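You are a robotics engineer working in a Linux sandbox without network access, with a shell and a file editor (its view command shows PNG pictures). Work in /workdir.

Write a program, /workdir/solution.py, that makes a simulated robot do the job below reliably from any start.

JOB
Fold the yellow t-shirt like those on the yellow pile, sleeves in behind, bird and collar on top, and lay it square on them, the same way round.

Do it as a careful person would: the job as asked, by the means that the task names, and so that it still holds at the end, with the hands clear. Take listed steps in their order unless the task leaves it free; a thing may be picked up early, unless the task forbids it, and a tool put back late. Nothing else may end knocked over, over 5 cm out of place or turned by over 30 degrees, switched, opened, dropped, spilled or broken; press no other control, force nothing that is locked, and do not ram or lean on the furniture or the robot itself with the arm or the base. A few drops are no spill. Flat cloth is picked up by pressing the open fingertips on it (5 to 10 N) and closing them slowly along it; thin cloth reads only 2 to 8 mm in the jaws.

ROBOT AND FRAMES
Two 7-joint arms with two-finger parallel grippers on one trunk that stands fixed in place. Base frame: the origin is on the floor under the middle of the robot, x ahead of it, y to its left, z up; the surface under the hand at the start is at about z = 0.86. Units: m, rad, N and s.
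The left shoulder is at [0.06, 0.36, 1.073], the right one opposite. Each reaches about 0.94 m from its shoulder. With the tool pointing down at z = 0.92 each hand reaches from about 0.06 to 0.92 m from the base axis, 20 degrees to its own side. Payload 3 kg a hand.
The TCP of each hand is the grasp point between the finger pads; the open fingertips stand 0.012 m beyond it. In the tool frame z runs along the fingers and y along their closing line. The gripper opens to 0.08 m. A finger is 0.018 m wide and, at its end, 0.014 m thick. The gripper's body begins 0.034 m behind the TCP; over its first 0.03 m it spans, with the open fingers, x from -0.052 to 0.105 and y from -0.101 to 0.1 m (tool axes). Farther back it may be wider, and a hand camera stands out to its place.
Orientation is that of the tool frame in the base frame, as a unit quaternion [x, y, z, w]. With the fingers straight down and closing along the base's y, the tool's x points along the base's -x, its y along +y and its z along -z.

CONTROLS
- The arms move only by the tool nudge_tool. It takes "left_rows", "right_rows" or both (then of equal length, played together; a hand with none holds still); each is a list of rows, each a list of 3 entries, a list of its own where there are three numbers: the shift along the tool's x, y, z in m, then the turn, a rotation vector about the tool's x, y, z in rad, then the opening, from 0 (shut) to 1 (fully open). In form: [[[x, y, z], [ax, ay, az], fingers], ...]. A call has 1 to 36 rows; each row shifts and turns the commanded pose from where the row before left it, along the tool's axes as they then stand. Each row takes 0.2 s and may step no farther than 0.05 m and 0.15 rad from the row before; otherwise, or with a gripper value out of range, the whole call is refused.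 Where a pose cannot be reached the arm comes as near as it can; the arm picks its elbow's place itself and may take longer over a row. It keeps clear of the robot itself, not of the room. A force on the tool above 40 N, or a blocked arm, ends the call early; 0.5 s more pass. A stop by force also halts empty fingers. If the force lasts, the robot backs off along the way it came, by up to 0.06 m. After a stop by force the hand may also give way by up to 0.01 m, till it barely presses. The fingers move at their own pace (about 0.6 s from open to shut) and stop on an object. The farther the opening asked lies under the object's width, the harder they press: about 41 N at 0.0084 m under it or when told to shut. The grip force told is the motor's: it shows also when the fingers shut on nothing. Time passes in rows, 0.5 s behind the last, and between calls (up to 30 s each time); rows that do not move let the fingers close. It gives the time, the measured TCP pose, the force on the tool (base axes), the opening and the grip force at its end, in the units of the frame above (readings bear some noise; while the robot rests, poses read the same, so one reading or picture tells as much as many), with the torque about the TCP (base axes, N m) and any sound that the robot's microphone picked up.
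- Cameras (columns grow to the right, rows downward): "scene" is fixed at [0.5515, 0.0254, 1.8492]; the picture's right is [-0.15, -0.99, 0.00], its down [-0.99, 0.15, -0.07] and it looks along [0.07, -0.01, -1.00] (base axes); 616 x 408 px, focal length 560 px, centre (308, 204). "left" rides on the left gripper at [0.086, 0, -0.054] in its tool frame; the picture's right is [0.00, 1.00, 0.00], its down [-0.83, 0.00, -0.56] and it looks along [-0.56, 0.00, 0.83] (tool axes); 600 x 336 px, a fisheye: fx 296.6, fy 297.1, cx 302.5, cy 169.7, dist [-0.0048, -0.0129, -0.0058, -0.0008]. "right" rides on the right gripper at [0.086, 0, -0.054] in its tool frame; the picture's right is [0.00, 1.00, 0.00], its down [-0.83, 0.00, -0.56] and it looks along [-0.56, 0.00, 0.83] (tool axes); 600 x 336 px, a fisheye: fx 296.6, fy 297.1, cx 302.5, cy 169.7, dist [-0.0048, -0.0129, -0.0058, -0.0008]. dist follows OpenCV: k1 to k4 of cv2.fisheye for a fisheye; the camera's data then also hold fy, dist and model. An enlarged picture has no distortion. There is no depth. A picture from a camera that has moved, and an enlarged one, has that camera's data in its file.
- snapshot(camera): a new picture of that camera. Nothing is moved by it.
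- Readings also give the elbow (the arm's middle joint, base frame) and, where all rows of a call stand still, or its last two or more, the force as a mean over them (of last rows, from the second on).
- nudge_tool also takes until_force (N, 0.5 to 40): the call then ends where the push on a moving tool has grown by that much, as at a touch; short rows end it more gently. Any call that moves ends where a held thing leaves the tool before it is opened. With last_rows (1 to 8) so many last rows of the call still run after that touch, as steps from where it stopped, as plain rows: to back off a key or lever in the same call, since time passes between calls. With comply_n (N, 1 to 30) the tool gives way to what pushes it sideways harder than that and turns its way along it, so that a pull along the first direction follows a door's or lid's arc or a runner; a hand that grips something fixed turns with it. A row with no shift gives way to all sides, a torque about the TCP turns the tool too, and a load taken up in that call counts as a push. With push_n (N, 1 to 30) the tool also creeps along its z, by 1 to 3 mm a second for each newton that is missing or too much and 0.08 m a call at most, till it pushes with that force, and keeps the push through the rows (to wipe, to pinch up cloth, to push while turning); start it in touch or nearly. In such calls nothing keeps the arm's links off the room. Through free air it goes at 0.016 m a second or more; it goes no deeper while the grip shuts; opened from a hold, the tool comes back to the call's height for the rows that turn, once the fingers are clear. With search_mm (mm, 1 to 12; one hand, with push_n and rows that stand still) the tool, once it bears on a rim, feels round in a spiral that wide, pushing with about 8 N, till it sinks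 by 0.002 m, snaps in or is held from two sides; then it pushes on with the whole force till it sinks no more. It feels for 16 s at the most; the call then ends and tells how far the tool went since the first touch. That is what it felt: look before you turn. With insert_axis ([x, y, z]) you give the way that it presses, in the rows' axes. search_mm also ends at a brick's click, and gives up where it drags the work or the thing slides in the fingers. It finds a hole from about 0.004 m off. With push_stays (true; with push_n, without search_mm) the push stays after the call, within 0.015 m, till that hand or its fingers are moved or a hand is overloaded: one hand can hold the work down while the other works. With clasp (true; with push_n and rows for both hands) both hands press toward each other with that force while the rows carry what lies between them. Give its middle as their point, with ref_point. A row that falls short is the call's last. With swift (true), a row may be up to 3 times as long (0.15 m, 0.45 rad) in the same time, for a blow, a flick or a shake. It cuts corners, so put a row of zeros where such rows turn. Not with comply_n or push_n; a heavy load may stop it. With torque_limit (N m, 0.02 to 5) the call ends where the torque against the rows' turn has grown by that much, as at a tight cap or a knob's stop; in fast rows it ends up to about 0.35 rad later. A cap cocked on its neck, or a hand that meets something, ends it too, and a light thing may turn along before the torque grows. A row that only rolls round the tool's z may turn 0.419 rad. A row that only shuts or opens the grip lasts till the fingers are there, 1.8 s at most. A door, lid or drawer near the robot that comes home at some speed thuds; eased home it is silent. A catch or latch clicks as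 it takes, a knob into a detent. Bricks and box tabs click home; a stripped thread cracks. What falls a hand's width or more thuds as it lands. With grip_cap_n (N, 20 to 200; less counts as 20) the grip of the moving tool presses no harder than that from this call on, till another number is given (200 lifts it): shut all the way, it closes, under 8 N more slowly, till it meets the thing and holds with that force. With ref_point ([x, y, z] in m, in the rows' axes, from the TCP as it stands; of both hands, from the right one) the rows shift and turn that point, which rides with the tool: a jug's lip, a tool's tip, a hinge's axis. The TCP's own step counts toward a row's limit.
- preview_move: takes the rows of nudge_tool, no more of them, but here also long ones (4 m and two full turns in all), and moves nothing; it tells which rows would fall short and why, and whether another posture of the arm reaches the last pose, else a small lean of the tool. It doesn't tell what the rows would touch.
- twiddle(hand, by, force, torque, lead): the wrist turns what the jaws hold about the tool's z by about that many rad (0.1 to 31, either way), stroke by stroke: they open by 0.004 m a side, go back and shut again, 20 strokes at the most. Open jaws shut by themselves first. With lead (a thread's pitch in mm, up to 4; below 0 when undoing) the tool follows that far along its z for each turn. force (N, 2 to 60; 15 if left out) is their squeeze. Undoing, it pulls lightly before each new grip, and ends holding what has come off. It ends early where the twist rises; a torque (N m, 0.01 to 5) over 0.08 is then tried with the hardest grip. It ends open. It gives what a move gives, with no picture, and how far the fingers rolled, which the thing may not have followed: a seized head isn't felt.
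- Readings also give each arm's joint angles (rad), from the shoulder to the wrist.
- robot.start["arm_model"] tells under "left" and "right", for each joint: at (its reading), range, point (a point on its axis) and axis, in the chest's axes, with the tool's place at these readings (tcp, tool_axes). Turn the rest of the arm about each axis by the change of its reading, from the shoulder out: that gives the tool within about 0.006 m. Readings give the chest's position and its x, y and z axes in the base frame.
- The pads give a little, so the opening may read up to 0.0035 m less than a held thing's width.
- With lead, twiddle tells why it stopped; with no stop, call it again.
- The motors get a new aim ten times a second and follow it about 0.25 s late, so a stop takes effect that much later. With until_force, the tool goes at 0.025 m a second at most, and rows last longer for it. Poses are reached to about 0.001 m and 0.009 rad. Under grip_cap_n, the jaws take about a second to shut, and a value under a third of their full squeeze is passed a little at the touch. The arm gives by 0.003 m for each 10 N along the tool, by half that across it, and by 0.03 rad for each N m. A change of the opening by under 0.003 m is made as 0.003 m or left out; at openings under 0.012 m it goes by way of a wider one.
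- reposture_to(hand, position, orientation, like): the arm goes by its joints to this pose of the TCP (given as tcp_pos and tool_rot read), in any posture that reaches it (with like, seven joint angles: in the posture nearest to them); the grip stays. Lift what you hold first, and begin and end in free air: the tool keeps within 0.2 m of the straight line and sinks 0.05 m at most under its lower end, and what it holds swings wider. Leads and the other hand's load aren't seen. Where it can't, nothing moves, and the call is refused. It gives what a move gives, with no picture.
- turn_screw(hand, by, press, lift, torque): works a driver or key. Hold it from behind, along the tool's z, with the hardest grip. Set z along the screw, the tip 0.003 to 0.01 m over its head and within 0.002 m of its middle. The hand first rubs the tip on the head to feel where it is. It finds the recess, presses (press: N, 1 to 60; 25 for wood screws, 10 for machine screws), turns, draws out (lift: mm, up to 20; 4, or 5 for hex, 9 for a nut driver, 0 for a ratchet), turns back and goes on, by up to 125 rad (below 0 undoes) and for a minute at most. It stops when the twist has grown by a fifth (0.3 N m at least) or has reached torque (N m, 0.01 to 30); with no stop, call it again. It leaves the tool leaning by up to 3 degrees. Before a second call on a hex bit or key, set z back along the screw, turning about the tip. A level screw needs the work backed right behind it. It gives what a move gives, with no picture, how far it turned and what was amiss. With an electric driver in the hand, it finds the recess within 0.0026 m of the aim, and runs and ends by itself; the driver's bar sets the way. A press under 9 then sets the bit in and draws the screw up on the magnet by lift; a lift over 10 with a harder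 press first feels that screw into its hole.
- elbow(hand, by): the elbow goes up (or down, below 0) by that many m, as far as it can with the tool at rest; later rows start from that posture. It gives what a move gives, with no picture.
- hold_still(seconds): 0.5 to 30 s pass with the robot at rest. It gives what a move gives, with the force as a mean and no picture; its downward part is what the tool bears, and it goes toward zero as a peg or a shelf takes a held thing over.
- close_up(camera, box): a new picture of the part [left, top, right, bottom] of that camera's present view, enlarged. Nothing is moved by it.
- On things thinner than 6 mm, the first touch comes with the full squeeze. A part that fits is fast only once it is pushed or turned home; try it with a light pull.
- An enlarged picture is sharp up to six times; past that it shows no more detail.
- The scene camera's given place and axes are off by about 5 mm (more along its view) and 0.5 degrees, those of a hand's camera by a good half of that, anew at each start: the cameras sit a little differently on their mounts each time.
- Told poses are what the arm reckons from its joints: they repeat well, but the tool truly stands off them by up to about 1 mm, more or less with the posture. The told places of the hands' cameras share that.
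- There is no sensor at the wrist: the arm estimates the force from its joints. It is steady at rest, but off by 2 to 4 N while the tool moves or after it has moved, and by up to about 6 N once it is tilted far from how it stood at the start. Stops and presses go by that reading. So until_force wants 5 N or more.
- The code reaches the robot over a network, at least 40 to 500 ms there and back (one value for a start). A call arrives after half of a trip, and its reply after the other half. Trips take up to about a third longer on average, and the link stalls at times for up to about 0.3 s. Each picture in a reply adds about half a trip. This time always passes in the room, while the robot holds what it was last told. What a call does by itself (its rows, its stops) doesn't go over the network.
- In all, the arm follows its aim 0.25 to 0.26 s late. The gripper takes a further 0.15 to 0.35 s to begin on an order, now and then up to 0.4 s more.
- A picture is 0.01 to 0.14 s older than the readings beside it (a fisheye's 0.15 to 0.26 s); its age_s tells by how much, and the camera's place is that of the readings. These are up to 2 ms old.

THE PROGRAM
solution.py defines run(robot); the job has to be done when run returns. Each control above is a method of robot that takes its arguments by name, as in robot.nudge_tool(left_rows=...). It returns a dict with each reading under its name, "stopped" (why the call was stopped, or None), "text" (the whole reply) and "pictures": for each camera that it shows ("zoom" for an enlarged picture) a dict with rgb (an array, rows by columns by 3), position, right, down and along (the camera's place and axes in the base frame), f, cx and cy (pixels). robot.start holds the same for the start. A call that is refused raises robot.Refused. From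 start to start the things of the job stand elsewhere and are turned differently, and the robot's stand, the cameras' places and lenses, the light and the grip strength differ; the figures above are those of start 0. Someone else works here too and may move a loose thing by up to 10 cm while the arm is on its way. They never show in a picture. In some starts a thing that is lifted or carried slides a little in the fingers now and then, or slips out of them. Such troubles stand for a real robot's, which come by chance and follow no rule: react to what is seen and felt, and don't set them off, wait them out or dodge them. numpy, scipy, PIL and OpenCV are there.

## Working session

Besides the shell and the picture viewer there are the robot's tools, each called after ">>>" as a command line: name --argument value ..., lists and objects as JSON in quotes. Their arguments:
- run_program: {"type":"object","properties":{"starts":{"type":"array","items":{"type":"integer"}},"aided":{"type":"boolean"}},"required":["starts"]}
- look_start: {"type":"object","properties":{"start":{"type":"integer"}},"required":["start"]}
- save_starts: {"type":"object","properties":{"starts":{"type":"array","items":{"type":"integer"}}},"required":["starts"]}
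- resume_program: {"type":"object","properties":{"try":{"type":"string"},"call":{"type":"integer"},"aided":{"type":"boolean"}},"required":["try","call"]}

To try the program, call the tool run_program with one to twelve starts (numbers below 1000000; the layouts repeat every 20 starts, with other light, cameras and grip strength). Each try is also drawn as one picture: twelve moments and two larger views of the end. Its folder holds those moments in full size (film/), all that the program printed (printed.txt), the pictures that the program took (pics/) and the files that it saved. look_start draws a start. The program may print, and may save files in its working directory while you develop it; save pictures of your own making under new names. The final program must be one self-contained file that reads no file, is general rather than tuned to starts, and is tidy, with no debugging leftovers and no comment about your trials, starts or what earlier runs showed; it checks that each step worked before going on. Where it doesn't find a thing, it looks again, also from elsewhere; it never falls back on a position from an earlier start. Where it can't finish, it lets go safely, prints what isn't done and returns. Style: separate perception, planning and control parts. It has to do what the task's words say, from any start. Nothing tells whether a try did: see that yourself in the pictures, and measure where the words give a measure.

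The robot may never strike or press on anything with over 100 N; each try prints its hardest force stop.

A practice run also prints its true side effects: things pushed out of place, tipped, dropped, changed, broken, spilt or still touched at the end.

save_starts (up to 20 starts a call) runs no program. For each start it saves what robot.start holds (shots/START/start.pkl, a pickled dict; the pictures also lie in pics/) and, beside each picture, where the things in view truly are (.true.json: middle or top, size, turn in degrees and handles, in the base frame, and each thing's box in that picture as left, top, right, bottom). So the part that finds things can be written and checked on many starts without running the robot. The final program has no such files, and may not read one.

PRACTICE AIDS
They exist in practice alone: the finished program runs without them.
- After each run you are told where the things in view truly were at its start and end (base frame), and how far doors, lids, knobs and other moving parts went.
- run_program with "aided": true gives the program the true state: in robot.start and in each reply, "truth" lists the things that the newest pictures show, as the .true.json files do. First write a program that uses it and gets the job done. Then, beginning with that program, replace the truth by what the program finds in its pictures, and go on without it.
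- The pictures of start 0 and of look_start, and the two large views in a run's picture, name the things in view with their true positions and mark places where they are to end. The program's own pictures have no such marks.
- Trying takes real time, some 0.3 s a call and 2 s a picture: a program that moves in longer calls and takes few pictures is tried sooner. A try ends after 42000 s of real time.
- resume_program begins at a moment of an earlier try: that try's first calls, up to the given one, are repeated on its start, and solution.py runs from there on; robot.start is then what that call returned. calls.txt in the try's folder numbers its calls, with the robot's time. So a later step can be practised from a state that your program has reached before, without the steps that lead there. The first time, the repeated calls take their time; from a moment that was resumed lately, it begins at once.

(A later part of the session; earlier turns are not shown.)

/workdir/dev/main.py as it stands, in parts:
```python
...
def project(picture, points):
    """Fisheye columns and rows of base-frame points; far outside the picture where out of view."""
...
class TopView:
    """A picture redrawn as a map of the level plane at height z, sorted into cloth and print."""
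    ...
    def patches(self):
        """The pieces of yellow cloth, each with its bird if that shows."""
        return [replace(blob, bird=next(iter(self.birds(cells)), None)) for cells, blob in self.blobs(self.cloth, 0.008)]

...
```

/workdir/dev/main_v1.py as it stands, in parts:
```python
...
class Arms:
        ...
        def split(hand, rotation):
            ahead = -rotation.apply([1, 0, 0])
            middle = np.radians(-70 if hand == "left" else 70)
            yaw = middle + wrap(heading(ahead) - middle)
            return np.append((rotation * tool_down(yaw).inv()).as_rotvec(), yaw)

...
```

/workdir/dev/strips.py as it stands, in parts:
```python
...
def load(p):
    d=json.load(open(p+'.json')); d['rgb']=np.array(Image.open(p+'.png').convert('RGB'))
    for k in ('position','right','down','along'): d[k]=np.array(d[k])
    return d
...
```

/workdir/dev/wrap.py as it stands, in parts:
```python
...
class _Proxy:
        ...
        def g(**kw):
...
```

```bash
cd /workdir; for r in runs/016_*; do echo $r $(grep -m1 '## pile' $r/log.txt); done; cat dev/replay.py; cat dev/strips.py; cat dev/wrap.py
```

```text
runs/016_start120 ## pile Frame(origin=array([0.5876, 0.283 ]), angle=-0.3231) 0.1730 0.1569 0.9066 [-0.0332 0.0068] 0.0021
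runs/016_start121 ## pile Frame(origin=array([0.592, 0.331]), angle=0.0818) 0.1709 0.1573 0.9058 [-0.0338 0.0056] 0.0021
runs/016_start122 ## pile Frame(origin=array([0.5766, 0.3225]), angle=0.4309) 0.1701 0.1128 0.9046 [-0.0338 -0.0172] 0.0020
runs/016_start125 ## pile Frame(origin=array([0.5804, 0.2492]), angle=0.3601) 0.1719 0.1591 0.9031 [-0.0339 0.0057] 0.0021
runs/016_start127 ## pile Frame(origin=array([0.5827, 0.2459]), angle=0.2909) 0.1722 0.1591 0.9045 [-0.0341 0.006 ] 0.0021
runs/016_start128 ## pile Frame(origin=array([0.5971, 0.3197]), angle=0.1701) 0.1713 0.1579 0.9044 [-0.0341 0.0059] 0.0021
runs/016_start130 ## pile Frame(origin=array([0.5515, 0.2309]), angle=0.0105) 0.1723 0.1580 0.9053 [-0.0334 0.0058] 0.0020
runs/016_start132 ## pile Frame(origin=array([0.5816, 0.3227]), angle=0.1488) 0.1719 0.1584 0.9048 [-0.0338 0.006 ] 0.0021
runs/016_start133 ## pile Frame(origin=array([0.6071, 0.2806]), angle=0.0730) 0.1727 0.1584 0.9048 [-0.0339 0.0067] 0.0021
runs/016_start134 ## pile Frame(origin=array([0.5824, 0.3028]), angle=-0.1566) 0.1733 0.1581 0.9056 [-0.0337 0.0061] 0.0021
runs/016_start136 ## pile Frame(origin=array([0.5917, 0.249 ]), angle=0.2910) 0.1718 0.1590 0.9044 [-0.034 0.0058] 0.0021
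runs/016_start139 ## pile Frame(origin=array([0.5818, 0.2757]), angle=0.0591) 0.1723 0.1579 0.9060 [-0.0339 0.0065] 0.0021
"""Runs a program against recorded pictures, to catch Python errors. usage: replay.py FILE RUN"""
import sys,glob,pickle,importlib.util,os; sys.path.insert(0,'/workdir/dev')
import numpy as np
from scipy.spatial.transform import Rotation
from strips import load
spec=importlib.util.spec_from_file_location('prog',sys.argv[1]); P=importlib.util.module_from_spec(spec); sys.modules['prog']=P; spec.loader.exec_module(P)
d=os.path.abspath('runs/'+sys.argv[2])
class Refused(Exception): pass
class R:
    Refused=Refused
    def __init__(s):
        s.start=pickle.load(open('/workdir/shots/0/start.pkl','rb')); s.st=dict(s.start); s.st.update(stopped=None,text=''); s.n=0
        s.pics={h:sorted(glob.glob(d+f'/pics/*_{h}.png'))[1:] for h in P.HANDS}
        if os.path.exists(d+'/p1_side_left.jpg'):
            for h in P.HANDS: s.pics[h]=s.pics[h][:-1]
    def snapshot(s,camera):
        L=s.pics[camera]; f=L.pop(0) if len(L)>1 else L[0]
        return {**s.st,'pictures':{camera:load(f[:-4])}}
    def hold_still(s,seconds): return dict(s.st)
    def reposture_to(s,hand,position,orientation,like):
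        s.st[hand+'_tcp_pos']=position; s.st[hand+'_tool_rot']=orientation; return dict(s.st)
    def nudge_tool(s,push_n=0,**kw):
        s.n+=1
        for h in P.HANDS:
            rows=kw.get(h+'_rows') or []
            assert len(rows)<=36
            p=np.array(s.st[h+'_tcp_pos']); r=Rotation.from_quat(s.st[h+'_tool_rot'])
            for k,(a,b,c) in enumerate(rows):
                assert np.linalg.norm(a)<=0.05 and np.linalg.norm(b)<=0.15 and 0<=c<=1,(a,b,c)
                p=p+r.apply(a); r=r*Rotation.from_rotvec(b); s.st[h+'_gripper_width']=max(0.006,c*0.08)
                if s.n%int(os.environ.get('BREAK',10**9))==0 and k==len(rows)//2: break
            s.st[h+'_tcp_pos']=p.tolist(); s.st[h+'_tool_rot']=r.as_quat().tolist(); s.st[h+'_wrist_force']=[0,0,push_n]
        if os.environ.get('V'): print(s.n,len(rows),push_n,np.round(s.st['left_tcp_pos'],3),np.round(s.st['right_tcp_pos'],3),s.st['left_gripper_width'])
        if s.n%int(os.environ.get('BREAK',10**9))==0: raise Refused('broke off')
        return dict(s.st)
r=R(); os.chdir('/tmp'); P.run(r); print('calls',r.n)
import sys,glob,re; sys.path.insert(0,'dev')
import numpy as np, cv2, json
from PIL import Image
import main as M
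def load(p):
    d=json.load(open(p+'.json')); d['rgb']=np.array(Image.open(p+'.png').convert('RGB'))
    for k in ('position','right','down','along'): d[k]=np.array(d[k])
    return d
def local_view(pic,z,frame,S,T,res=0.001):
    s,t=np.meshgrid(np.arange(S,-S,-res),np.arange(T,-T,-res),indexing='ij')
    xy=frame.world(np.stack([s,t],-1))
    u,v=M.project(pic,np.dstack([xy,np.full(s.shape,z)]))
    return cv2.remap(pic['rgb'],u.astype('f'),v.astype('f'),cv2.INTER_CUBIC)
if __name__=='__main__':
    ims=[]
    for d in sorted(glob.glob(f'runs/{sys.argv[1]}_start*'),key=lambda d:int(d.split('start')[1])):
        L=open(d+'/log.txt').read()
        m=re.search(r'## strip Slab\(frame=Frame\(origin=array\(\[(.*?),(.*?)\]\), angle=(.*?)\)',L)
        if not m: continue
        fr=M.Frame(np.array([float(m[1]),float(m[2])]),float(m[3]))
        n=len(re.findall(r"snapshot \{'camera': 'right'\}",L[:m.start()]))
        f=sorted(glob.glob(d+'/pics/*_right.png'))[n][:-4]
        im=local_view(load(f),0.868,fr,0.2,0.1,0.001)[...,::-1].copy(); cv2.putText(im,d.split('_')[1],(2,12),0,0.4,(255,255,0),1); ims.append(im)
    cv2.imwrite('/tmp/m.png',np.hstack(ims))


# ======== development wrapper
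import time as _time, traceback as _tb, re as _re
_log = None
_count = {}
DRY = False
PEEK = True
BLIND = True
BLIND_ON = False
def note(*things):
    with np.printoptions(precision=4, suppress=True, legacy='1.25'):
        print('##', _re.sub(r'(\d\.\d{4})\d+', r'\1', ' '.join(str(t) for t in things)), file=_log, flush=True)
class _Proxy:
    def __init__(s, r): s._r = r; s.start = r.start; s.Refused = r.Refused; s.t0 = _time.time(); s.n = 0
    def __getattr__(s, name):
        f = getattr(s._r, name)
        def g(**kw):
            try: l = f(**kw)
            except s.Refused as e:
                note('REFUSED', name, kw.get('hand'), kw.get('position'), e); raise
            s.n += 1
            extra = {k: (len(v) if k.endswith('rows') else v) for k, v in kw.items() if k not in ('position', 'orientation', 'like') and (k != 'right_rows' or 'left_rows' not in kw)}
            line = '%d %s %s real=%.0f' % (s.n, name, extra, _time.time() - s.t0)
            move = name not in ('snapshot', 'close_up')
            if 'left_tcp_pos' in l and move:
                line += ' t=%.1f ' % l['t'] + ' '.join('%s %s Fz%.1f w%.4f' % (h[0], np.round(l[h + '_tcp_pos'], 4).tolist(), l[h + '_wrist_force'][2], l[h + '_gripper_width']) for h in HANDS)
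            print(line, file=_log)
            for ln in l['text'].split('\n'):
                if not ln.startswith(('t:', 'left_', 'right_', 'chest', 'left joints allow', 'right joints allow', 'pictures')) and move: print('    NOTE', ln[:300], file=_log)
            if 'left_joint angles' in l and move: print('    Q', l['left_joint angles'], l['right_joint angles'], file=_log)
            if l.get('truth') and not move:
                for t in l['truth']:
                    if t['name'] == 'yellow t-shirt': print('    TRUTH', {k: t[k] for k in ('corners', 'own_corners', 'neck', 'top_z', 'centre')}, file=_log)
            _log.flush()
            return l
        return g
def _save(p, name):
    _count[name] = _count.get(name, 0) + 1
    cv2.imwrite('p%d_%s.jpg' % (_count[name], name), np.ascontiguousarray(p['rgb'][..., ::-1]), [1, 92])
def _after(owner, name, hook):
    space = owner if isinstance(owner, dict) else None
    old = space[name] if space else getattr(owner, name)
    def new(*a, **k):
        r = old(*a, **k); hook(r, *a); return r
    if space: space[name] = new
    else: setattr(owner, name, new)
def _shot(self, hand, name): _save(self.robot.snapshot(camera=hand)['pictures'][hand], name)
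def _sides(self):
    a, c = self.arms, self.pile.frame.origin
    try:
        for hand, sg, dy in (('left', 1, 0.17), ('right', -1, -0.19)):
            pose = (np.array([c[0], c[1] + dy, 1.05]), tilted(tool_down(-sg * np.pi / 2), sg * np.pi / 2, 0.45))
            a.travel(hand, pose); a.shift({hand: np.array([0, 0, -0.08])}); _shot(self, hand, 'side_' + hand); a.shift({hand: [0, 0.04 * sg, 0.1]})
        self.stand_back()
    except Trouble as e: note('sides', e)
PAT = None
def _pat(f):
    a, pile = f.arms, f.pile
    R = tool_down(pile.frame.angle); a.opening = 0.03
    P = lambda s, z: (np.append(pile.frame.world([s, 0]), pile.top + z + TIP), R)
    a.travel('left', P(PAT[0], 0.15))
    for s in PAT:
        a.straight({'left': P(s, 0.05)}, 0.03); a.straight({'left': P(s, 0.028)}, 0.02)
        a.nudge(left_rows=[[[0, 0, 0], [0, 0, 0], a.opening / JAW]] * 10, push_n=12)
        a.straight({'left': P(s, 0.05)}, 0.02)
    a.straight({'left': P(s, 0.15)}, 0.03)
def _hooks():
    G = globals()
    _after(G, 'calibrate', lambda r, s, h: note('calib', len(s), *r))
    _after(Folder, 'measure_pile', lambda r, f, *a: note('pile', f.pile.frame, f.pile.length, f.pile.width, f.pile.top, f.pile.bird_centre, f.pile.bird_area))
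    _after(Folder, 'survey', lambda r, f: note('pattern', f.pattern.outline[:, 0].max(), f.pattern.sleeve_reach, f.pattern.bird_centre, f.pattern.bird_area))
    _after(Folder, 'look', lambda r, f: note('look', r.frame, [[round(1000 * r.edge(sd, s)) for s in (0.02, 0.1, 0.18, 0.25, 0.31)] for sd in (1, -1)]))
    if BLIND:
        gp = Folder.glimpse_pile; calls = []
        def glimpse(f):
            calls.append(1); r = gp(f); return r if len(calls) > 1 else []
        Folder.glimpse_pile = lambda f: glimpse(f) if BLIND_ON else gp(f)
    _after(TopView, 'mismatch', lambda r, *a: note('mismatch', r))
    _after(Pile, 'placed_by', lambda r, p, v: note('placed_by', r and (p.frame.local(r.frame.origin), wrap(r.frame.angle - p.frame.angle), p.shift_to(r))))
    _after(Folder, 'pinch', lambda r, f, *a: note('pinched', '%.1f/%.1f' % tuple(1000 * f.arms.reading[h + '_gripper_width'] for h in HANDS)))
    _after(G, 'waist_pinch', lambda r, sh, *a: note('strip', Slab.measure(sh.outline, sh.frame.angle), r))
    _after(G, 'faults', lambda r, pk, rims, pile: note('end', r, Slab.measure(pk.outline, pile.frame.angle), pile.frame.local(pk.outline).min(0), pile.frame.local(pk.outline).max(0), pk.bird and pile.frame.local(pk.bird.centre), 'rims', np.array([pile.frame.local(rims[0])[:, 1].min(), pile.frame.local(rims[1])[:, 1].max()])))
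    if PEEK and not DRY:
        old = Folder.inspect
        def inspect(self):
            try: old(self)
            finally:
                _sides(self)
                if PAT:
                    _pat(self)
                    try: old(self)
                    finally: _sides(self)
        Folder.inspect = inspect
def _dry(robot):
    """Plays the whole job 3 cm above the cloth."""
    f = Folder(robot); f.survey(); shirt = f.look(); f.table += 0.03; f.pile.top += 0.02
    Arms.press = lambda s, f: None; Arms.least_width = lambda s: 0.005; Arms.gather = lambda s, f: s.set_jaws(0)
    mm = TopView.mismatch; TopView.mismatch = lambda s, o: 0.0
    Pile.placed_by = lambda s, v: None
    def step(name, fn):
        try: fn(); note('dry ok', name)
        except Trouble as e:
            print(name, e); note('dry FAIL', name, e); f.let_go()
        f.stand_back()
    shirt = replace(shirt, frame=Frame(shirt.frame.origin + DRY, shirt.frame.angle))
    side = leading_side(shirt)
    end = turning_fold(shirt, f.pile, f.table, SIDE_OPENING).drape[-1]
    step('op1', lambda: f.fold_side(shirt, [1, -1]))
    fr = Frame(end.at(-0.012).centre + [0, DRY[1] / 2], end.angle + (0 if side == 1 else np.pi)).moved(-END_INSET - end.span / 2, -side * half_width(f.pile))
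    o = f.pattern.outline.copy(); o[:, 1] = o[:, 1].clip(-0.07, 0.07)
    shirt = Shirt(f.pattern, fr, fr.world(o))
    step('op2', lambda: f.fold_side(shirt, [-side]))
    step('op1b', lambda: f.fold_side(shirt, [side]))
    step('op3', lambda: f.stack(shirt))
_real_run = run
def run(robot):
    global _log
    _log = open('log.txt', 'w')
    globals().update(_VARIANTS.get('all', {}))
    def pick(r, f):
        n = min(_PILES, key=lambda n: distance(_PILES[n][:2], f.pile.frame.origin) + 0.15 * abs(_PILES[n][2] - f.pile.frame.angle))
        globals().update(_VARIANTS.get(n, {})); note('variant', n, _VARIANTS.get(n), '[')
    _after(Folder, 'survey', pick)
    _hooks()
    try: (_dry if DRY else _real_run)(_Proxy(robot))
    except Exception:
        _tb.print_exc(file=_log); print(_tb.format_exc()[-300:])
    _log.close()
```

```bash
cd /workdir; cat > dev/seg122.py <<'E'
import sys; sys.path.insert(0,'dev')
import numpy as np, cv2, main as M
from strips import load
ims=[]
for n in ('018','020','043'):
    p=load(f'runs/016_start122/pics/{n}_left')
    v=M.TopView(p,0.8926)
    im=p['rgb'][...,::-1].copy()
    for pa in v.patches():
        u,w=M.project(p,np.c_[pa.outline,np.full(len(pa.outline),v.z)])
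        cv2.polylines(im,[np.int32(np.c_[u,w])],True,(0,0,255),1)
        print(n,pa.area,pa.centre,pa.whole)
    ims.append(np.hstack([p['rgb'][...,::-1],im]))
cv2.imwrite('/tmp/m.png',np.vstack(ims))
E
python dev/seg122.py
```

```text
018 0.008603 [0.52070278 0.52390387] True
018 0.023748 [ 0.51879716 -0.14033291] False
018 0.017608 [0.57738766 0.30734337] True
020 0.019105999999999998 [0.58038344 0.31600225] True
043 0.008794 [0.5366335  0.53419593] True
043 0.01469 [ 0.51931504 -0.0930128 ] False
043 0.022368 [0.57896696 0.30610341] True
```

View /tmp/m.png

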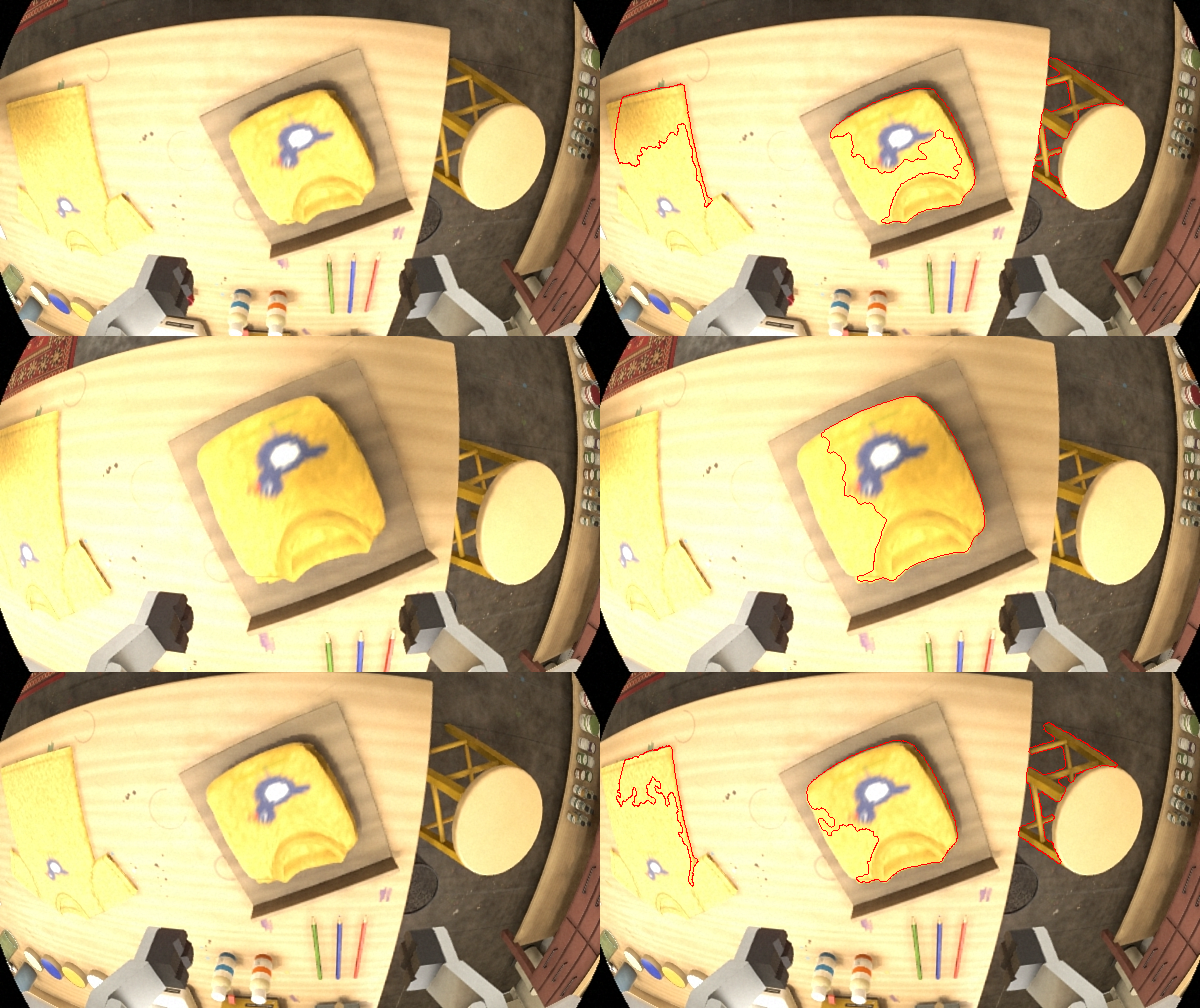

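```bash
cd /workdir; cat > dev/px.py <<'E'
import sys; sys.path.insert(0,'dev')
import numpy as np, cv2, main as M, glob
from strips import load
p=load('runs/016_start122/pics/020_left'); g=cv2.GaussianBlur(p['rgb'],(0,0),1.5)
for name,(u,v) in dict(pile_bright=(230,150),pile_bright2=(270,225),pile_dark=(350,130),board=(200,130),table=(120,100),table2=(150,250),shirt=(40,160),shirt2=(30,240),bird=(285,120),stool=(510,170)).items(): print(name,g[v,u])
# exposure of all runs
rows=[]
for d in sorted(glob.glob('runs/01[3-6]_start*')):
    out=[]
    for h in ('left','right'):
        fs=sorted(glob.glob(d+f'/pics/*_{h}.png'))[1:]
        r=[]
        for f in fs:
            im=cv2.imread(f)[20:230,120:480]
            r.append(((im[...,1]>=253).mean(),np.median(im[...,1])))
        r=np.array(r); out.append('%s clipG max %.2f medG %3.0f-%3.0f'%(h[0],r[:,0].max(),r[:,1].min(),r[:,1].max()))
    print(d[5:],*out)
E
python dev/px.py
```

```text
pile_bright [255 255 129]
pile_bright2 [254 254 136]
pile_dark [245 187  68]
board [254 253 141]
table [254 254 198]
table2 [255 254 215]
shirt [255 255 160]
shirt2 [254 254 186]
bird [254 254 254]
stool [254 242 160]
013_start60 l clipG max 0.00 medG  96-171 r clipG max 0.00 medG  83-179
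013_start61 l clipG max 0.01 medG 104-188 r clipG max 0.00 medG  77-158
013_start62 l clipG max 0.00 medG  82-160 r clipG max 0.00 medG  81-182
013_start64 l clipG max 0.01 medG  93-158 r clipG max 0.00 medG  79-162
013_start65 l clipG max 0.00 medG  98-195 r clipG max 0.00 medG  82-182
013_start66 l clipG max 0.00 medG 109-193 r clipG max 0.00 medG  89-160
013_start67 l clipG max 0.00 medG  85-145 r clipG max 0.00 medG  61-112
013_start70 l clipG max 0.00 medG  91-143 r clipG max 0.00 medG  64-135
013_start72 l clipG max 0.00 medG  95-167 r clipG max 0.00 medG  80-159
013_start73 l clipG max 0.01 medG 108-205 r clipG max 0.00 medG  96-183
013_start74 l clipG max 0.00 medG  78-150 r clipG max 0.00 medG  71-154
013_start77 l clipG max 0.00 medG  82-153 r clipG max 0.00 medG  71-151
014_start80 l clipG max 0.00 medG 103-182 r clipG max 0.00 medG  81-156
014_start81 l clipG max 0.00 medG  88-181 r clipG max 0.00 medG  77-174
014_start82 l clipG max 0.00 medG  97-174 r clipG max 0.00 medG  69-157
014_start85 l clipG max 0.02 medG 118-210 r clipG max 0.00 medG  77-178
014_start87 l clipG max 0.01 medG 110-180 r clipG max 0.00 medG  68-158
014_start88 l clipG max 0.00 medG  78-187 r clipG max 0.06 medG 104-232
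014_start91 l clipG max 0.00 medG  80-156 r clipG max 0.00 medG  65-145
014_start92 l clipG max 0.02 medG 103-188 r clipG max 0.00 medG  77-188
014_start93 l clipG max 0.00 medG  84-151 r clipG max 0.00 medG  58-123
014_start95 l clipG max 0.00 medG  91-150 r clipG max 0.00 medG  62-135
014_start96 l clipG max 0.01 medG  99-184 r clipG max 0.00 medG  71-171
014_start97 l clipG max 0.00 medG  91-160 r clipG max 0.00 medG  75-161
015_start101 l clipG max 0.00 medG  72-158 r clipG max 0.00 medG  79-186
015_start102 l clipG max 0.00 medG  98-185 r clipG max 0.00 medG  81-167
015_start103 l clipG max 0.00 medG 108-164 r clipG max 0.00 medG  75-170
015_start104 l clipG max 0.00 medG  74-154 r clipG max 0.00 medG  67-144
015_start106 l clipG max 0.00 medG  73-161 r clipG max 0.00 medG  84-171
015_start107 l clipG max 0.00 medG 103-163 r clipG max 0.00 medG  73-156
015_start109 l clipG max 0.00 medG  70-127 r clipG max 0.00 medG  65-134
015_start112 l clipG max 0.00 medG  94-185 r clipG max 0.00 medG  78-159
015_start113 l clipG max 0.00 medG  76-144 r clipG max 0.00 medG  65-136
015_start115 l clipG max 0.01 medG 111-208 r clipG max 0.00 medG  80-198
015_start117 l clipG max 0.00 medG  76-142 r clipG max 0.00 medG  62-130
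015_start118 l clipG max 0.01 medG 107-200 r clipG max 0.00 medG  86-180
016_start120 l clipG max 0.00 medG  96-147 r clipG max 0.00 medG  77-141
016_start121 l clipG max 0.00 medG  75-156 r clipG max 0.00 medG  67-147
016_start122 l clipG max 0.41 medG 128-249 r clipG max 0.00 medG 140-200
016_start125 l clipG max 0.00 medG  97-172 r clipG max 0.00 medG  71-177
016_start127 l clipG max 0.00 medG  80-169 r clipG max 0.00 medG  87-184
016_start128 l clipG max 0.00 medG  84-165 r clipG max 0.00 medG  70-179
016_start130 l clipG max 0.00 medG  88-144 r clipG max 0.00 medG  89-182
016_start132 l clipG max 0.00 medG  80-146 r clipG max 0.00 medG  76-153
016_start133 l clipG max 0.00 medG  87-178 r clipG max 0.00 medG  71-153
016_start134 l clipG max 0.00 medG  87-160 r clipG max 0.00 medG  66-135
016_start136 l clipG max 0.00 medG  81-184 r clipG max 0.00 medG  62-156
016_start139 l clipG max 0.00 medG  85-154 r clipG max 0.00 medG  64-132
```

>>> save_starts --starts '[1000,1001,1002,1003,1004,1005,1006,1007,1008,1009,1010,1011,1012,1013,1014,1015,1016,1017,1018,1019]'

```text
shots/1000: start.pkl, pics/000_scene.true.json, pics/000_right.true.json, pics/000_left.true.json
shots/1001: start.pkl, pics/000_scene.true.json, pics/000_right.true.json, pics/000_left.true.json
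shots/1002: start.pkl, pics/000_scene.true.json, pics/000_right.true.json, pics/000_left.true.json
shots/1003: start.pkl, pics/000_scene.true.json, pics/000_right.true.json, pics/000_left.true.json
shots/1004: start.pkl, pics/000_scene.true.json, pics/000_right.true.json, pics/000_left.true.json
shots/1005: start.pkl, pics/000_scene.true.json, pics/000_right.true.json, pics/000_left.true.json
shots/1006: start.pkl, pics/000_scene.true.json, pics/000_right.true.json, pics/000_left.true.json
shots/1007: start.pkl, pics/000_scene.true.json, pics/000_right.true.json, pics/000_left.true.json
shots/1008: start.pkl, pics/000_scene.true.json, pics/000_right.true.json, pics/000_left.true.json
shots/1009: start.pkl, pics/000_scene.true.json, pics/000_right.true.json, pics/000_left.true.json
shots/1010: start.pkl, pics/000_scene.true.json, pics/000_right.true.json, pics/000_left.true.json
shots/1011: start.pkl, pics/000_scene.true.json, pics/000_right.true.json, pics/000_left.true.json
shots/1012: start.pkl, pics/000_scene.true.json, pics/000_right.true.json, pics/000_left.true.json
shots/1013: start.pkl, pics/000_scene.true.json, pics/000_right.true.json, pics/000_left.true.json
shots/1014: start.pkl, pics/000_scene.true.json, pics/000_right.true.json, pics/000_left.true.json
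shots/1015: start.pkl, pics/000_scene.true.json, pics/000_right.true.json, pics/000_left.true.json
shots/1016: start.pkl, pics/000_scene.true.json, pics/000_right.true.json, pics/000_left.true.json
shots/1017: start.pkl, pics/000_scene.true.json, pics/000_right.true.json, pics/000_left.true.json
shots/1018: start.pkl, pics/000_scene.true.json, pics/000_right.true.json, pics/000_left.true.json
shots/1019: start.pkl, pics/000_scene.true.json, pics/000_right.true.json, pics/000_left.true.json
```

```bash
cd /workdir; ls shots | tr '\n' ' '; python - <<'E'
import cv2,glob,numpy as np
d='runs/016_start122/pics/'
fs=['000_left','000_right','023_right','038_right','045_right','081_right','003_left','013_left']
ims=[cv2.imread(d+f+'.png') for f in fs]
cv2.imwrite('/tmp/m.png',np.vstack([np.hstack(ims[i:i+2]) for i in range(0,8,2)]))
E
```

```text
0 1 10 1000 1001 1002 1003 1004 1005 1006 1007 1008 1009 1010 1011 1012 1013 1014 1015 1016 1017 1018 1019 11 12 13 14 15 16 17 18 19 2 3 4 5 6 7 8 9 
```

View /tmp/m.png

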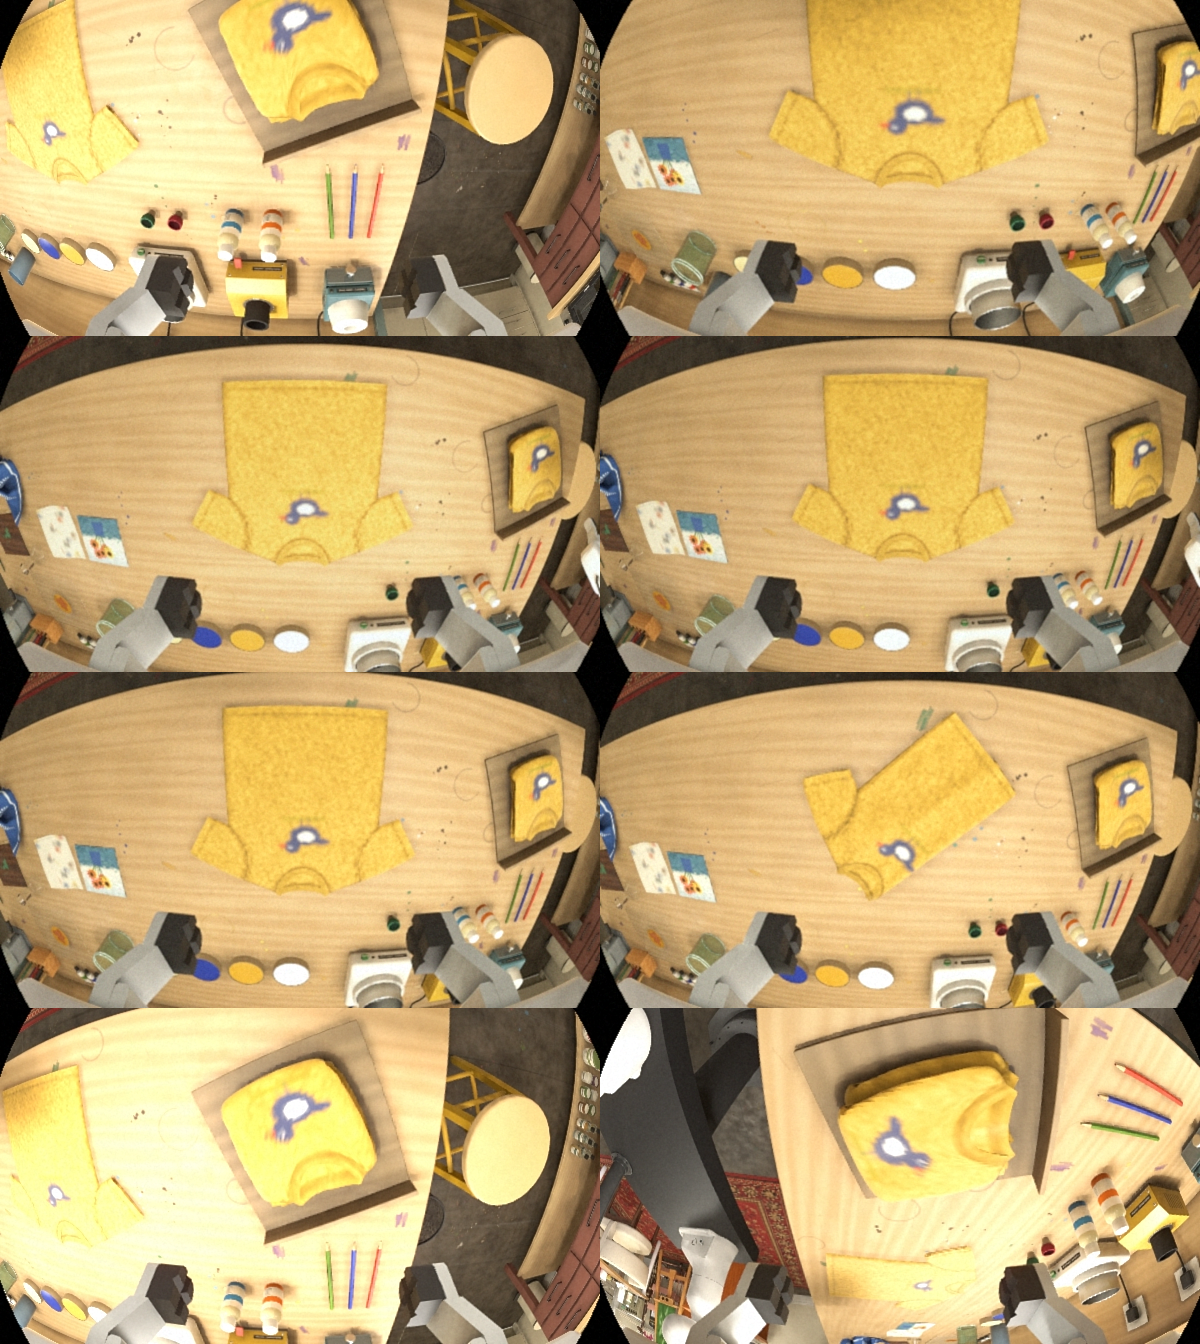

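>>> save_starts --starts '[1020,1021,1022,1023,1024,1025,1026,1027,1028,1029,1030,1031,1032,1033,1034,1035,1036,1037,1038,1039]'

```text
shots/1020: start.pkl, pics/000_scene.true.json, pics/000_right.true.json, pics/000_left.true.json
shots/1021: start.pkl, pics/000_scene.true.json, pics/000_right.true.json, pics/000_left.true.json
shots/1022: start.pkl, pics/000_scene.true.json, pics/000_right.true.json, pics/000_left.true.json
shots/1023: start.pkl, pics/000_scene.true.json, pics/000_right.true.json, pics/000_left.true.json
shots/1024: start.pkl, pics/000_scene.true.json, pics/000_right.true.json, pics/000_left.true.json
shots/1025: start.pkl, pics/000_scene.true.json, pics/000_right.true.json, pics/000_left.true.json
shots/1026: start.pkl, pics/000_scene.true.json, pics/000_right.true.json, pics/000_left.true.json
shots/1027: start.pkl, pics/000_scene.true.json, pics/000_right.true.json, pics/000_left.true.json
shots/1028: start.pkl, pics/000_scene.true.json, pics/000_right.true.json, pics/000_left.true.json
shots/1029: start.pkl, pics/000_scene.true.json, pics/000_right.true.json, pics/000_left.true.json
shots/1030: start.pkl, pics/000_scene.true.json, pics/000_right.true.json, pics/000_left.true.json
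shots/1031: start.pkl, pics/000_scene.true.json, pics/000_right.true.json, pics/000_left.true.json
shots/1032: start.pkl, pics/000_scene.true.json, pics/000_right.true.json, pics/000_left.true.json
shots/1033: start.pkl, pics/000_scene.true.json, pics/000_right.true.json, pics/000_left.true.json
shots/1034: start.pkl, pics/000_scene.true.json, pics/000_right.true.json, pics/000_left.true.json
shots/1035: start.pkl, pics/000_scene.true.json, pics/000_right.true.json, pics/000_left.true.json
shots/1036: start.pkl, pics/000_scene.true.json, pics/000_right.true.json, pics/000_left.true.json
shots/1037: start.pkl, pics/000_scene.true.json, pics/000_right.true.json, pics/000_left.true.json
shots/1038: start.pkl, pics/000_scene.true.json, pics/000_right.true.json, pics/000_left.true.json
shots/1039: start.pkl, pics/000_scene.true.json, pics/000_right.true.json, pics/000_left.true.json
```

>>> save_starts --starts '[1040,1041,1042,1043,1044,1045,1046,1047,1048,1049,1050,1051,1052,1053,1054,1055,1056,1057,1058,1059]'

```text
shots/1040: start.pkl, pics/000_scene.true.json, pics/000_right.true.json, pics/000_left.true.json
shots/1041: start.pkl, pics/000_scene.true.json, pics/000_right.true.json, pics/000_left.true.json
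shots/1042: start.pkl, pics/000_scene.true.json, pics/000_right.true.json, pics/000_left.true.json
shots/1043: start.pkl, pics/000_scene.true.json, pics/000_right.true.json, pics/000_left.true.json
shots/1044: start.pkl, pics/000_scene.true.json, pics/000_right.true.json, pics/000_left.true.json
shots/1045: start.pkl, pics/000_scene.true.json, pics/000_right.true.json, pics/000_left.true.json
shots/1046: start.pkl, pics/000_scene.true.json, pics/000_right.true.json, pics/000_left.true.json
shots/1047: start.pkl, pics/000_scene.true.json, pics/000_right.true.json, pics/000_left.true.json
shots/1048: start.pkl, pics/000_scene.true.json, pics/000_right.true.json, pics/000_left.true.json
shots/1049: start.pkl, pics/000_scene.true.json, pics/000_right.true.json, pics/000_left.true.json
shots/1050: start.pkl, pics/000_scene.true.json, pics/000_right.true.json, pics/000_left.true.json
shots/1051: start.pkl, pics/000_scene.true.json, pics/000_right.true.json, pics/000_left.true.json
shots/1052: start.pkl, pics/000_scene.true.json, pics/000_right.true.json, pics/000_left.true.json
shots/1053: start.pkl, pics/000_scene.true.json, pics/000_right.true.json, pics/000_left.true.json
shots/1054: start.pkl, pics/000_scene.true.json, pics/000_right.true.json, pics/000_left.true.json
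shots/1055: start.pkl, pics/000_scene.true.json, pics/000_right.true.json, pics/000_left.true.json
shots/1056: start.pkl, pics/000_scene.true.json, pics/000_right.true.json, pics/000_left.true.json
shots/1057: start.pkl, pics/000_scene.true.json, pics/000_right.true.json, pics/000_left.true.json
shots/1058: start.pkl, pics/000_scene.true.json, pics/000_right.true.json, pics/000_left.true.json
shots/1059: start.pkl, pics/000_scene.true.json, pics/000_right.true.json, pics/000_left.true.json
```

>>> save_starts --starts '[1060,1061,1062,1063,1064,1065,1066,1067,1068,1069,1070,1071,1072,1073,1074,1075,1076,1077,1078,1079]'

```text
shots/1060: start.pkl, pics/000_scene.true.json, pics/000_right.true.json, pics/000_left.true.json
shots/1061: start.pkl, pics/000_scene.true.json, pics/000_right.true.json, pics/000_left.true.json
shots/1062: start.pkl, pics/000_scene.true.json, pics/000_right.true.json, pics/000_left.true.json
shots/1063: start.pkl, pics/000_scene.true.json, pics/000_right.true.json, pics/000_left.true.json
shots/1064: start.pkl, pics/000_scene.true.json, pics/000_right.true.json, pics/000_left.true.json
shots/1065: start.pkl, pics/000_scene.true.json, pics/000_right.true.json, pics/000_left.true.json
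shots/1066: start.pkl, pics/000_scene.true.json, pics/000_right.true.json, pics/000_left.true.json
shots/1067: start.pkl, pics/000_scene.true.json, pics/000_right.true.json, pics/000_left.true.json
shots/1068: start.pkl, pics/000_scene.true.json, pics/000_right.true.json, pics/000_left.true.json
shots/1069: start.pkl, pics/000_scene.true.json, pics/000_right.true.json, pics/000_left.true.json
shots/1070: start.pkl, pics/000_scene.true.json, pics/000_right.true.json, pics/000_left.true.json
shots/1071: start.pkl, pics/000_scene.true.json, pics/000_right.true.json, pics/000_left.true.json
shots/1072: start.pkl, pics/000_scene.true.json, pics/000_right.true.json, pics/000_left.true.json
shots/1073: start.pkl, pics/000_scene.true.json, pics/000_right.true.json, pics/000_left.true.json
shots/1074: start.pkl, pics/000_scene.true.json, pics/000_right.true.json, pics/000_left.true.json
shots/1075: start.pkl, pics/000_scene.true.json, pics/000_right.true.json, pics/000_left.true.json
shots/1076: start.pkl, pics/000_scene.true.json, pics/000_right.true.json, pics/000_left.true.json
shots/1077: start.pkl, pics/000_scene.true.json, pics/000_right.true.json, pics/000_left.true.json
shots/1078: start.pkl, pics/000_scene.true.json, pics/000_right.true.json, pics/000_left.true.json
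shots/1079: start.pkl, pics/000_scene.true.json, pics/000_right.true.json, pics/000_left.true.json
```

>>> save_starts --starts '[1080,1081,1082,1083,1084,1085,1086,1087,1088,1089,1090,1091,1092,1093,1094,1095,1096,1097,1098,1099]'

```text
shots/1080: start.pkl, pics/000_scene.true.json, pics/000_right.true.json, pics/000_left.true.json
shots/1081: start.pkl, pics/000_scene.true.json, pics/000_right.true.json, pics/000_left.true.json
shots/1082: start.pkl, pics/000_scene.true.json, pics/000_right.true.json, pics/000_left.true.json
shots/1083: start.pkl, pics/000_scene.true.json, pics/000_right.true.json, pics/000_left.true.json
shots/1084: start.pkl, pics/000_scene.true.json, pics/000_right.true.json, pics/000_left.true.json
shots/1085: start.pkl, pics/000_scene.true.json, pics/000_right.true.json, pics/000_left.true.json
shots/1086: start.pkl, pics/000_scene.true.json, pics/000_right.true.json, pics/000_left.true.json
shots/1087: start.pkl, pics/000_scene.true.json, pics/000_right.true.json, pics/000_left.true.json
shots/1088: start.pkl, pics/000_scene.true.json, pics/000_right.true.json, pics/000_left.true.json
shots/1089: start.pkl, pics/000_scene.true.json, pics/000_right.true.json, pics/000_left.true.json
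shots/1090: start.pkl, pics/000_scene.true.json, pics/000_right.true.json, pics/000_left.true.json
shots/1091: start.pkl, pics/000_scene.true.json, pics/000_right.true.json, pics/000_left.true.json
shots/1092: start.pkl, pics/000_scene.true.json, pics/000_right.true.json, pics/000_left.true.json
shots/1093: start.pkl, pics/000_scene.true.json, pics/000_right.true.json, pics/000_left.true.json
shots/1094: start.pkl, pics/000_scene.true.json, pics/000_right.true.json, pics/000_left.true.json
shots/1095: start.pkl, pics/000_scene.true.json, pics/000_right.true.json, pics/000_left.true.json
shots/1096: start.pkl, pics/000_scene.true.json, pics/000_right.true.json, pics/000_left.true.json
shots/1097: start.pkl, pics/000_scene.true.json, pics/000_right.true.json, pics/000_left.true.json
shots/1098: start.pkl, pics/000_scene.true.json, pics/000_right.true.json, pics/000_left.true.json
shots/1099: start.pkl, pics/000_scene.true.json, pics/000_right.true.json, pics/000_left.true.json
```

```bash
cd /workdir; cat > dev/expo.py <<'E'
import cv2,glob,numpy as np
R=[]
for d in sorted(glob.glob('shots/*'))+sorted(glob.glob('runs/01[3-6]_start*')):
    for h in ('left','right'):
        im=cv2.imread(d+f'/pics/000_{h}.png')[...,::-1].astype(float)
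        c=im[10:230,150:450]
        m=(c[...,0]>80)&(c[...,1]>0.6*c[...,0])
        med=np.median(c[m],0)
        hp=c[...,1]-cv2.GaussianBlur(c[...,1],(0,0),1.0)
        R.append((d,h,im.mean(),np.percentile(c[...,1],90),(c[...,1]>252).mean(),med[1]/med[0],med[2]/med[1],np.median(np.abs(hp))))
for h in ('left','right'):
    S=[r for r in R if r[1]==h]
    A=np.array([r[2:] for r in S])
    print(h,len(S)); print(np.round(np.percentile(A,[0,5,50,95,100],axis=0),3))
    for k,name,sg in ((3,'brightest',-1),(3,'darkest',1),(6,'bluest',-1),(6,'yellowest',1),(5,'greenest',-1),(7,'grain',-1)):
        print(' ',name,[(r[0].split('/')[1],round(r[k],2)) for r in sorted(S,key=lambda r:sg*r[k])[:6]])
E
python dev/expo.py | sed 's/np.float64//g'
```

```text
left 168
[[9.19530e+01 1.32000e+02 0.00000e+00 7.20000e-01 5.16000e-01 5.10000e-01]
 [1.00001e+02 1.44350e+02 0.00000e+00 7.59000e-01 5.65000e-01 6.38000e-01]
 [1.23933e+02 1.80000e+02 0.00000e+00 7.95000e-01 6.37000e-01 9.44000e-01]
 [1.51273e+02 2.20300e+02 4.00000e-03 8.41000e-01 6.96000e-01 1.47300e+00]
 [1.65136e+02 2.46000e+02 2.80000e-02 8.96000e-01 7.29000e-01 1.64800e+00]]
  brightest [('016_start122', (246.0)), ('1000', (238.0)), ('1001', (238.0)), ('1095', (238.0)), ('1012', (229.0)), ('1052', (226.0))]
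  darkest [('10', (132.0)), ('1028', (134.0)), ('013_start67', (134.0)), ('1070', (139.0)), ('14', (140.0)), ('1044', (142.0))]
  bluest [('1052', (0.73)), ('014_start85', (0.73)), ('1072', (0.72)), ('1089', (0.71)), ('016_start134', (0.7)), ('1069', (0.7))]
  yellowest [('013_start73', (0.52)), ('1039', (0.52)), ('015_start109', (0.53)), ('014_start91', (0.53)), ('1079', (0.53)), ('1035', (0.55))]
  greenest [('1052', (0.9)), ('016_start122', (0.87)), ('1095', (0.86)), ('013_start65', (0.86)), ('016_start120', (0.85)), ('1026', (0.85))]
  grain [('016_start139', (1.65)), ('1073', (1.54)), ('16', (1.52)), ('014_start95', (1.51)), ('1019', (1.51)), ('1083', (1.5))]
right 168
[[8.70460e+01 1.09000e+02 0.00000e+00 6.99000e-01 3.83000e-01 5.56000e-01]
 [1.00182e+02 1.30350e+02 0.00000e+00 7.34000e-01 3.93000e-01 6.29000e-01]
 [1.25459e+02 1.62000e+02 0.00000e+00 7.74000e-01 4.34000e-01 9.32000e-01]
 [1.53714e+02 1.99000e+02 1.00000e-03 8.26000e-01 5.59000e-01 1.38500e+00]
 [1.73367e+02 2.31000e+02 3.00000e-03 8.59000e-01 6.18000e-01 1.52700e+00]]
  brightest [('1000', (231.0)), ('7', (224.0)), ('1076', (223.0)), ('1013', (219.0)), ('1094', (213.0)), ('016_start122', (209.0))]
  darkest [('1022', (109.0)), ('014_start93', (117.0)), ('013_start67', (119.0)), ('1046', (123.0)), ('016_start139', (125.0)), ('1015', (128.0))]
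  bluest [('1013', (0.62)), ('015_start106', (0.61)), ('016_start132', (0.6)), ('1064', (0.6)), ('015_start115', (0.59)), ('1093', (0.58))]
  yellowest [('13', (0.38)), ('013_start70', (0.38)), ('1020', (0.38)), ('1085', (0.39)), ('1046', (0.39)), ('1071', (0.39))]
  greenest [('15', (0.86)), ('1000', (0.86)), ('1083', (0.86)), ('016_start130', (0.84)), ('1035', (0.84)), ('1037', (0.84))]
  grain [('10', (1.53)), ('016_start128', (1.47)), ('016_start122', (1.47)), ('013_start74', (1.44)), ('1051', (1.4)), ('4', (1.4))]
```

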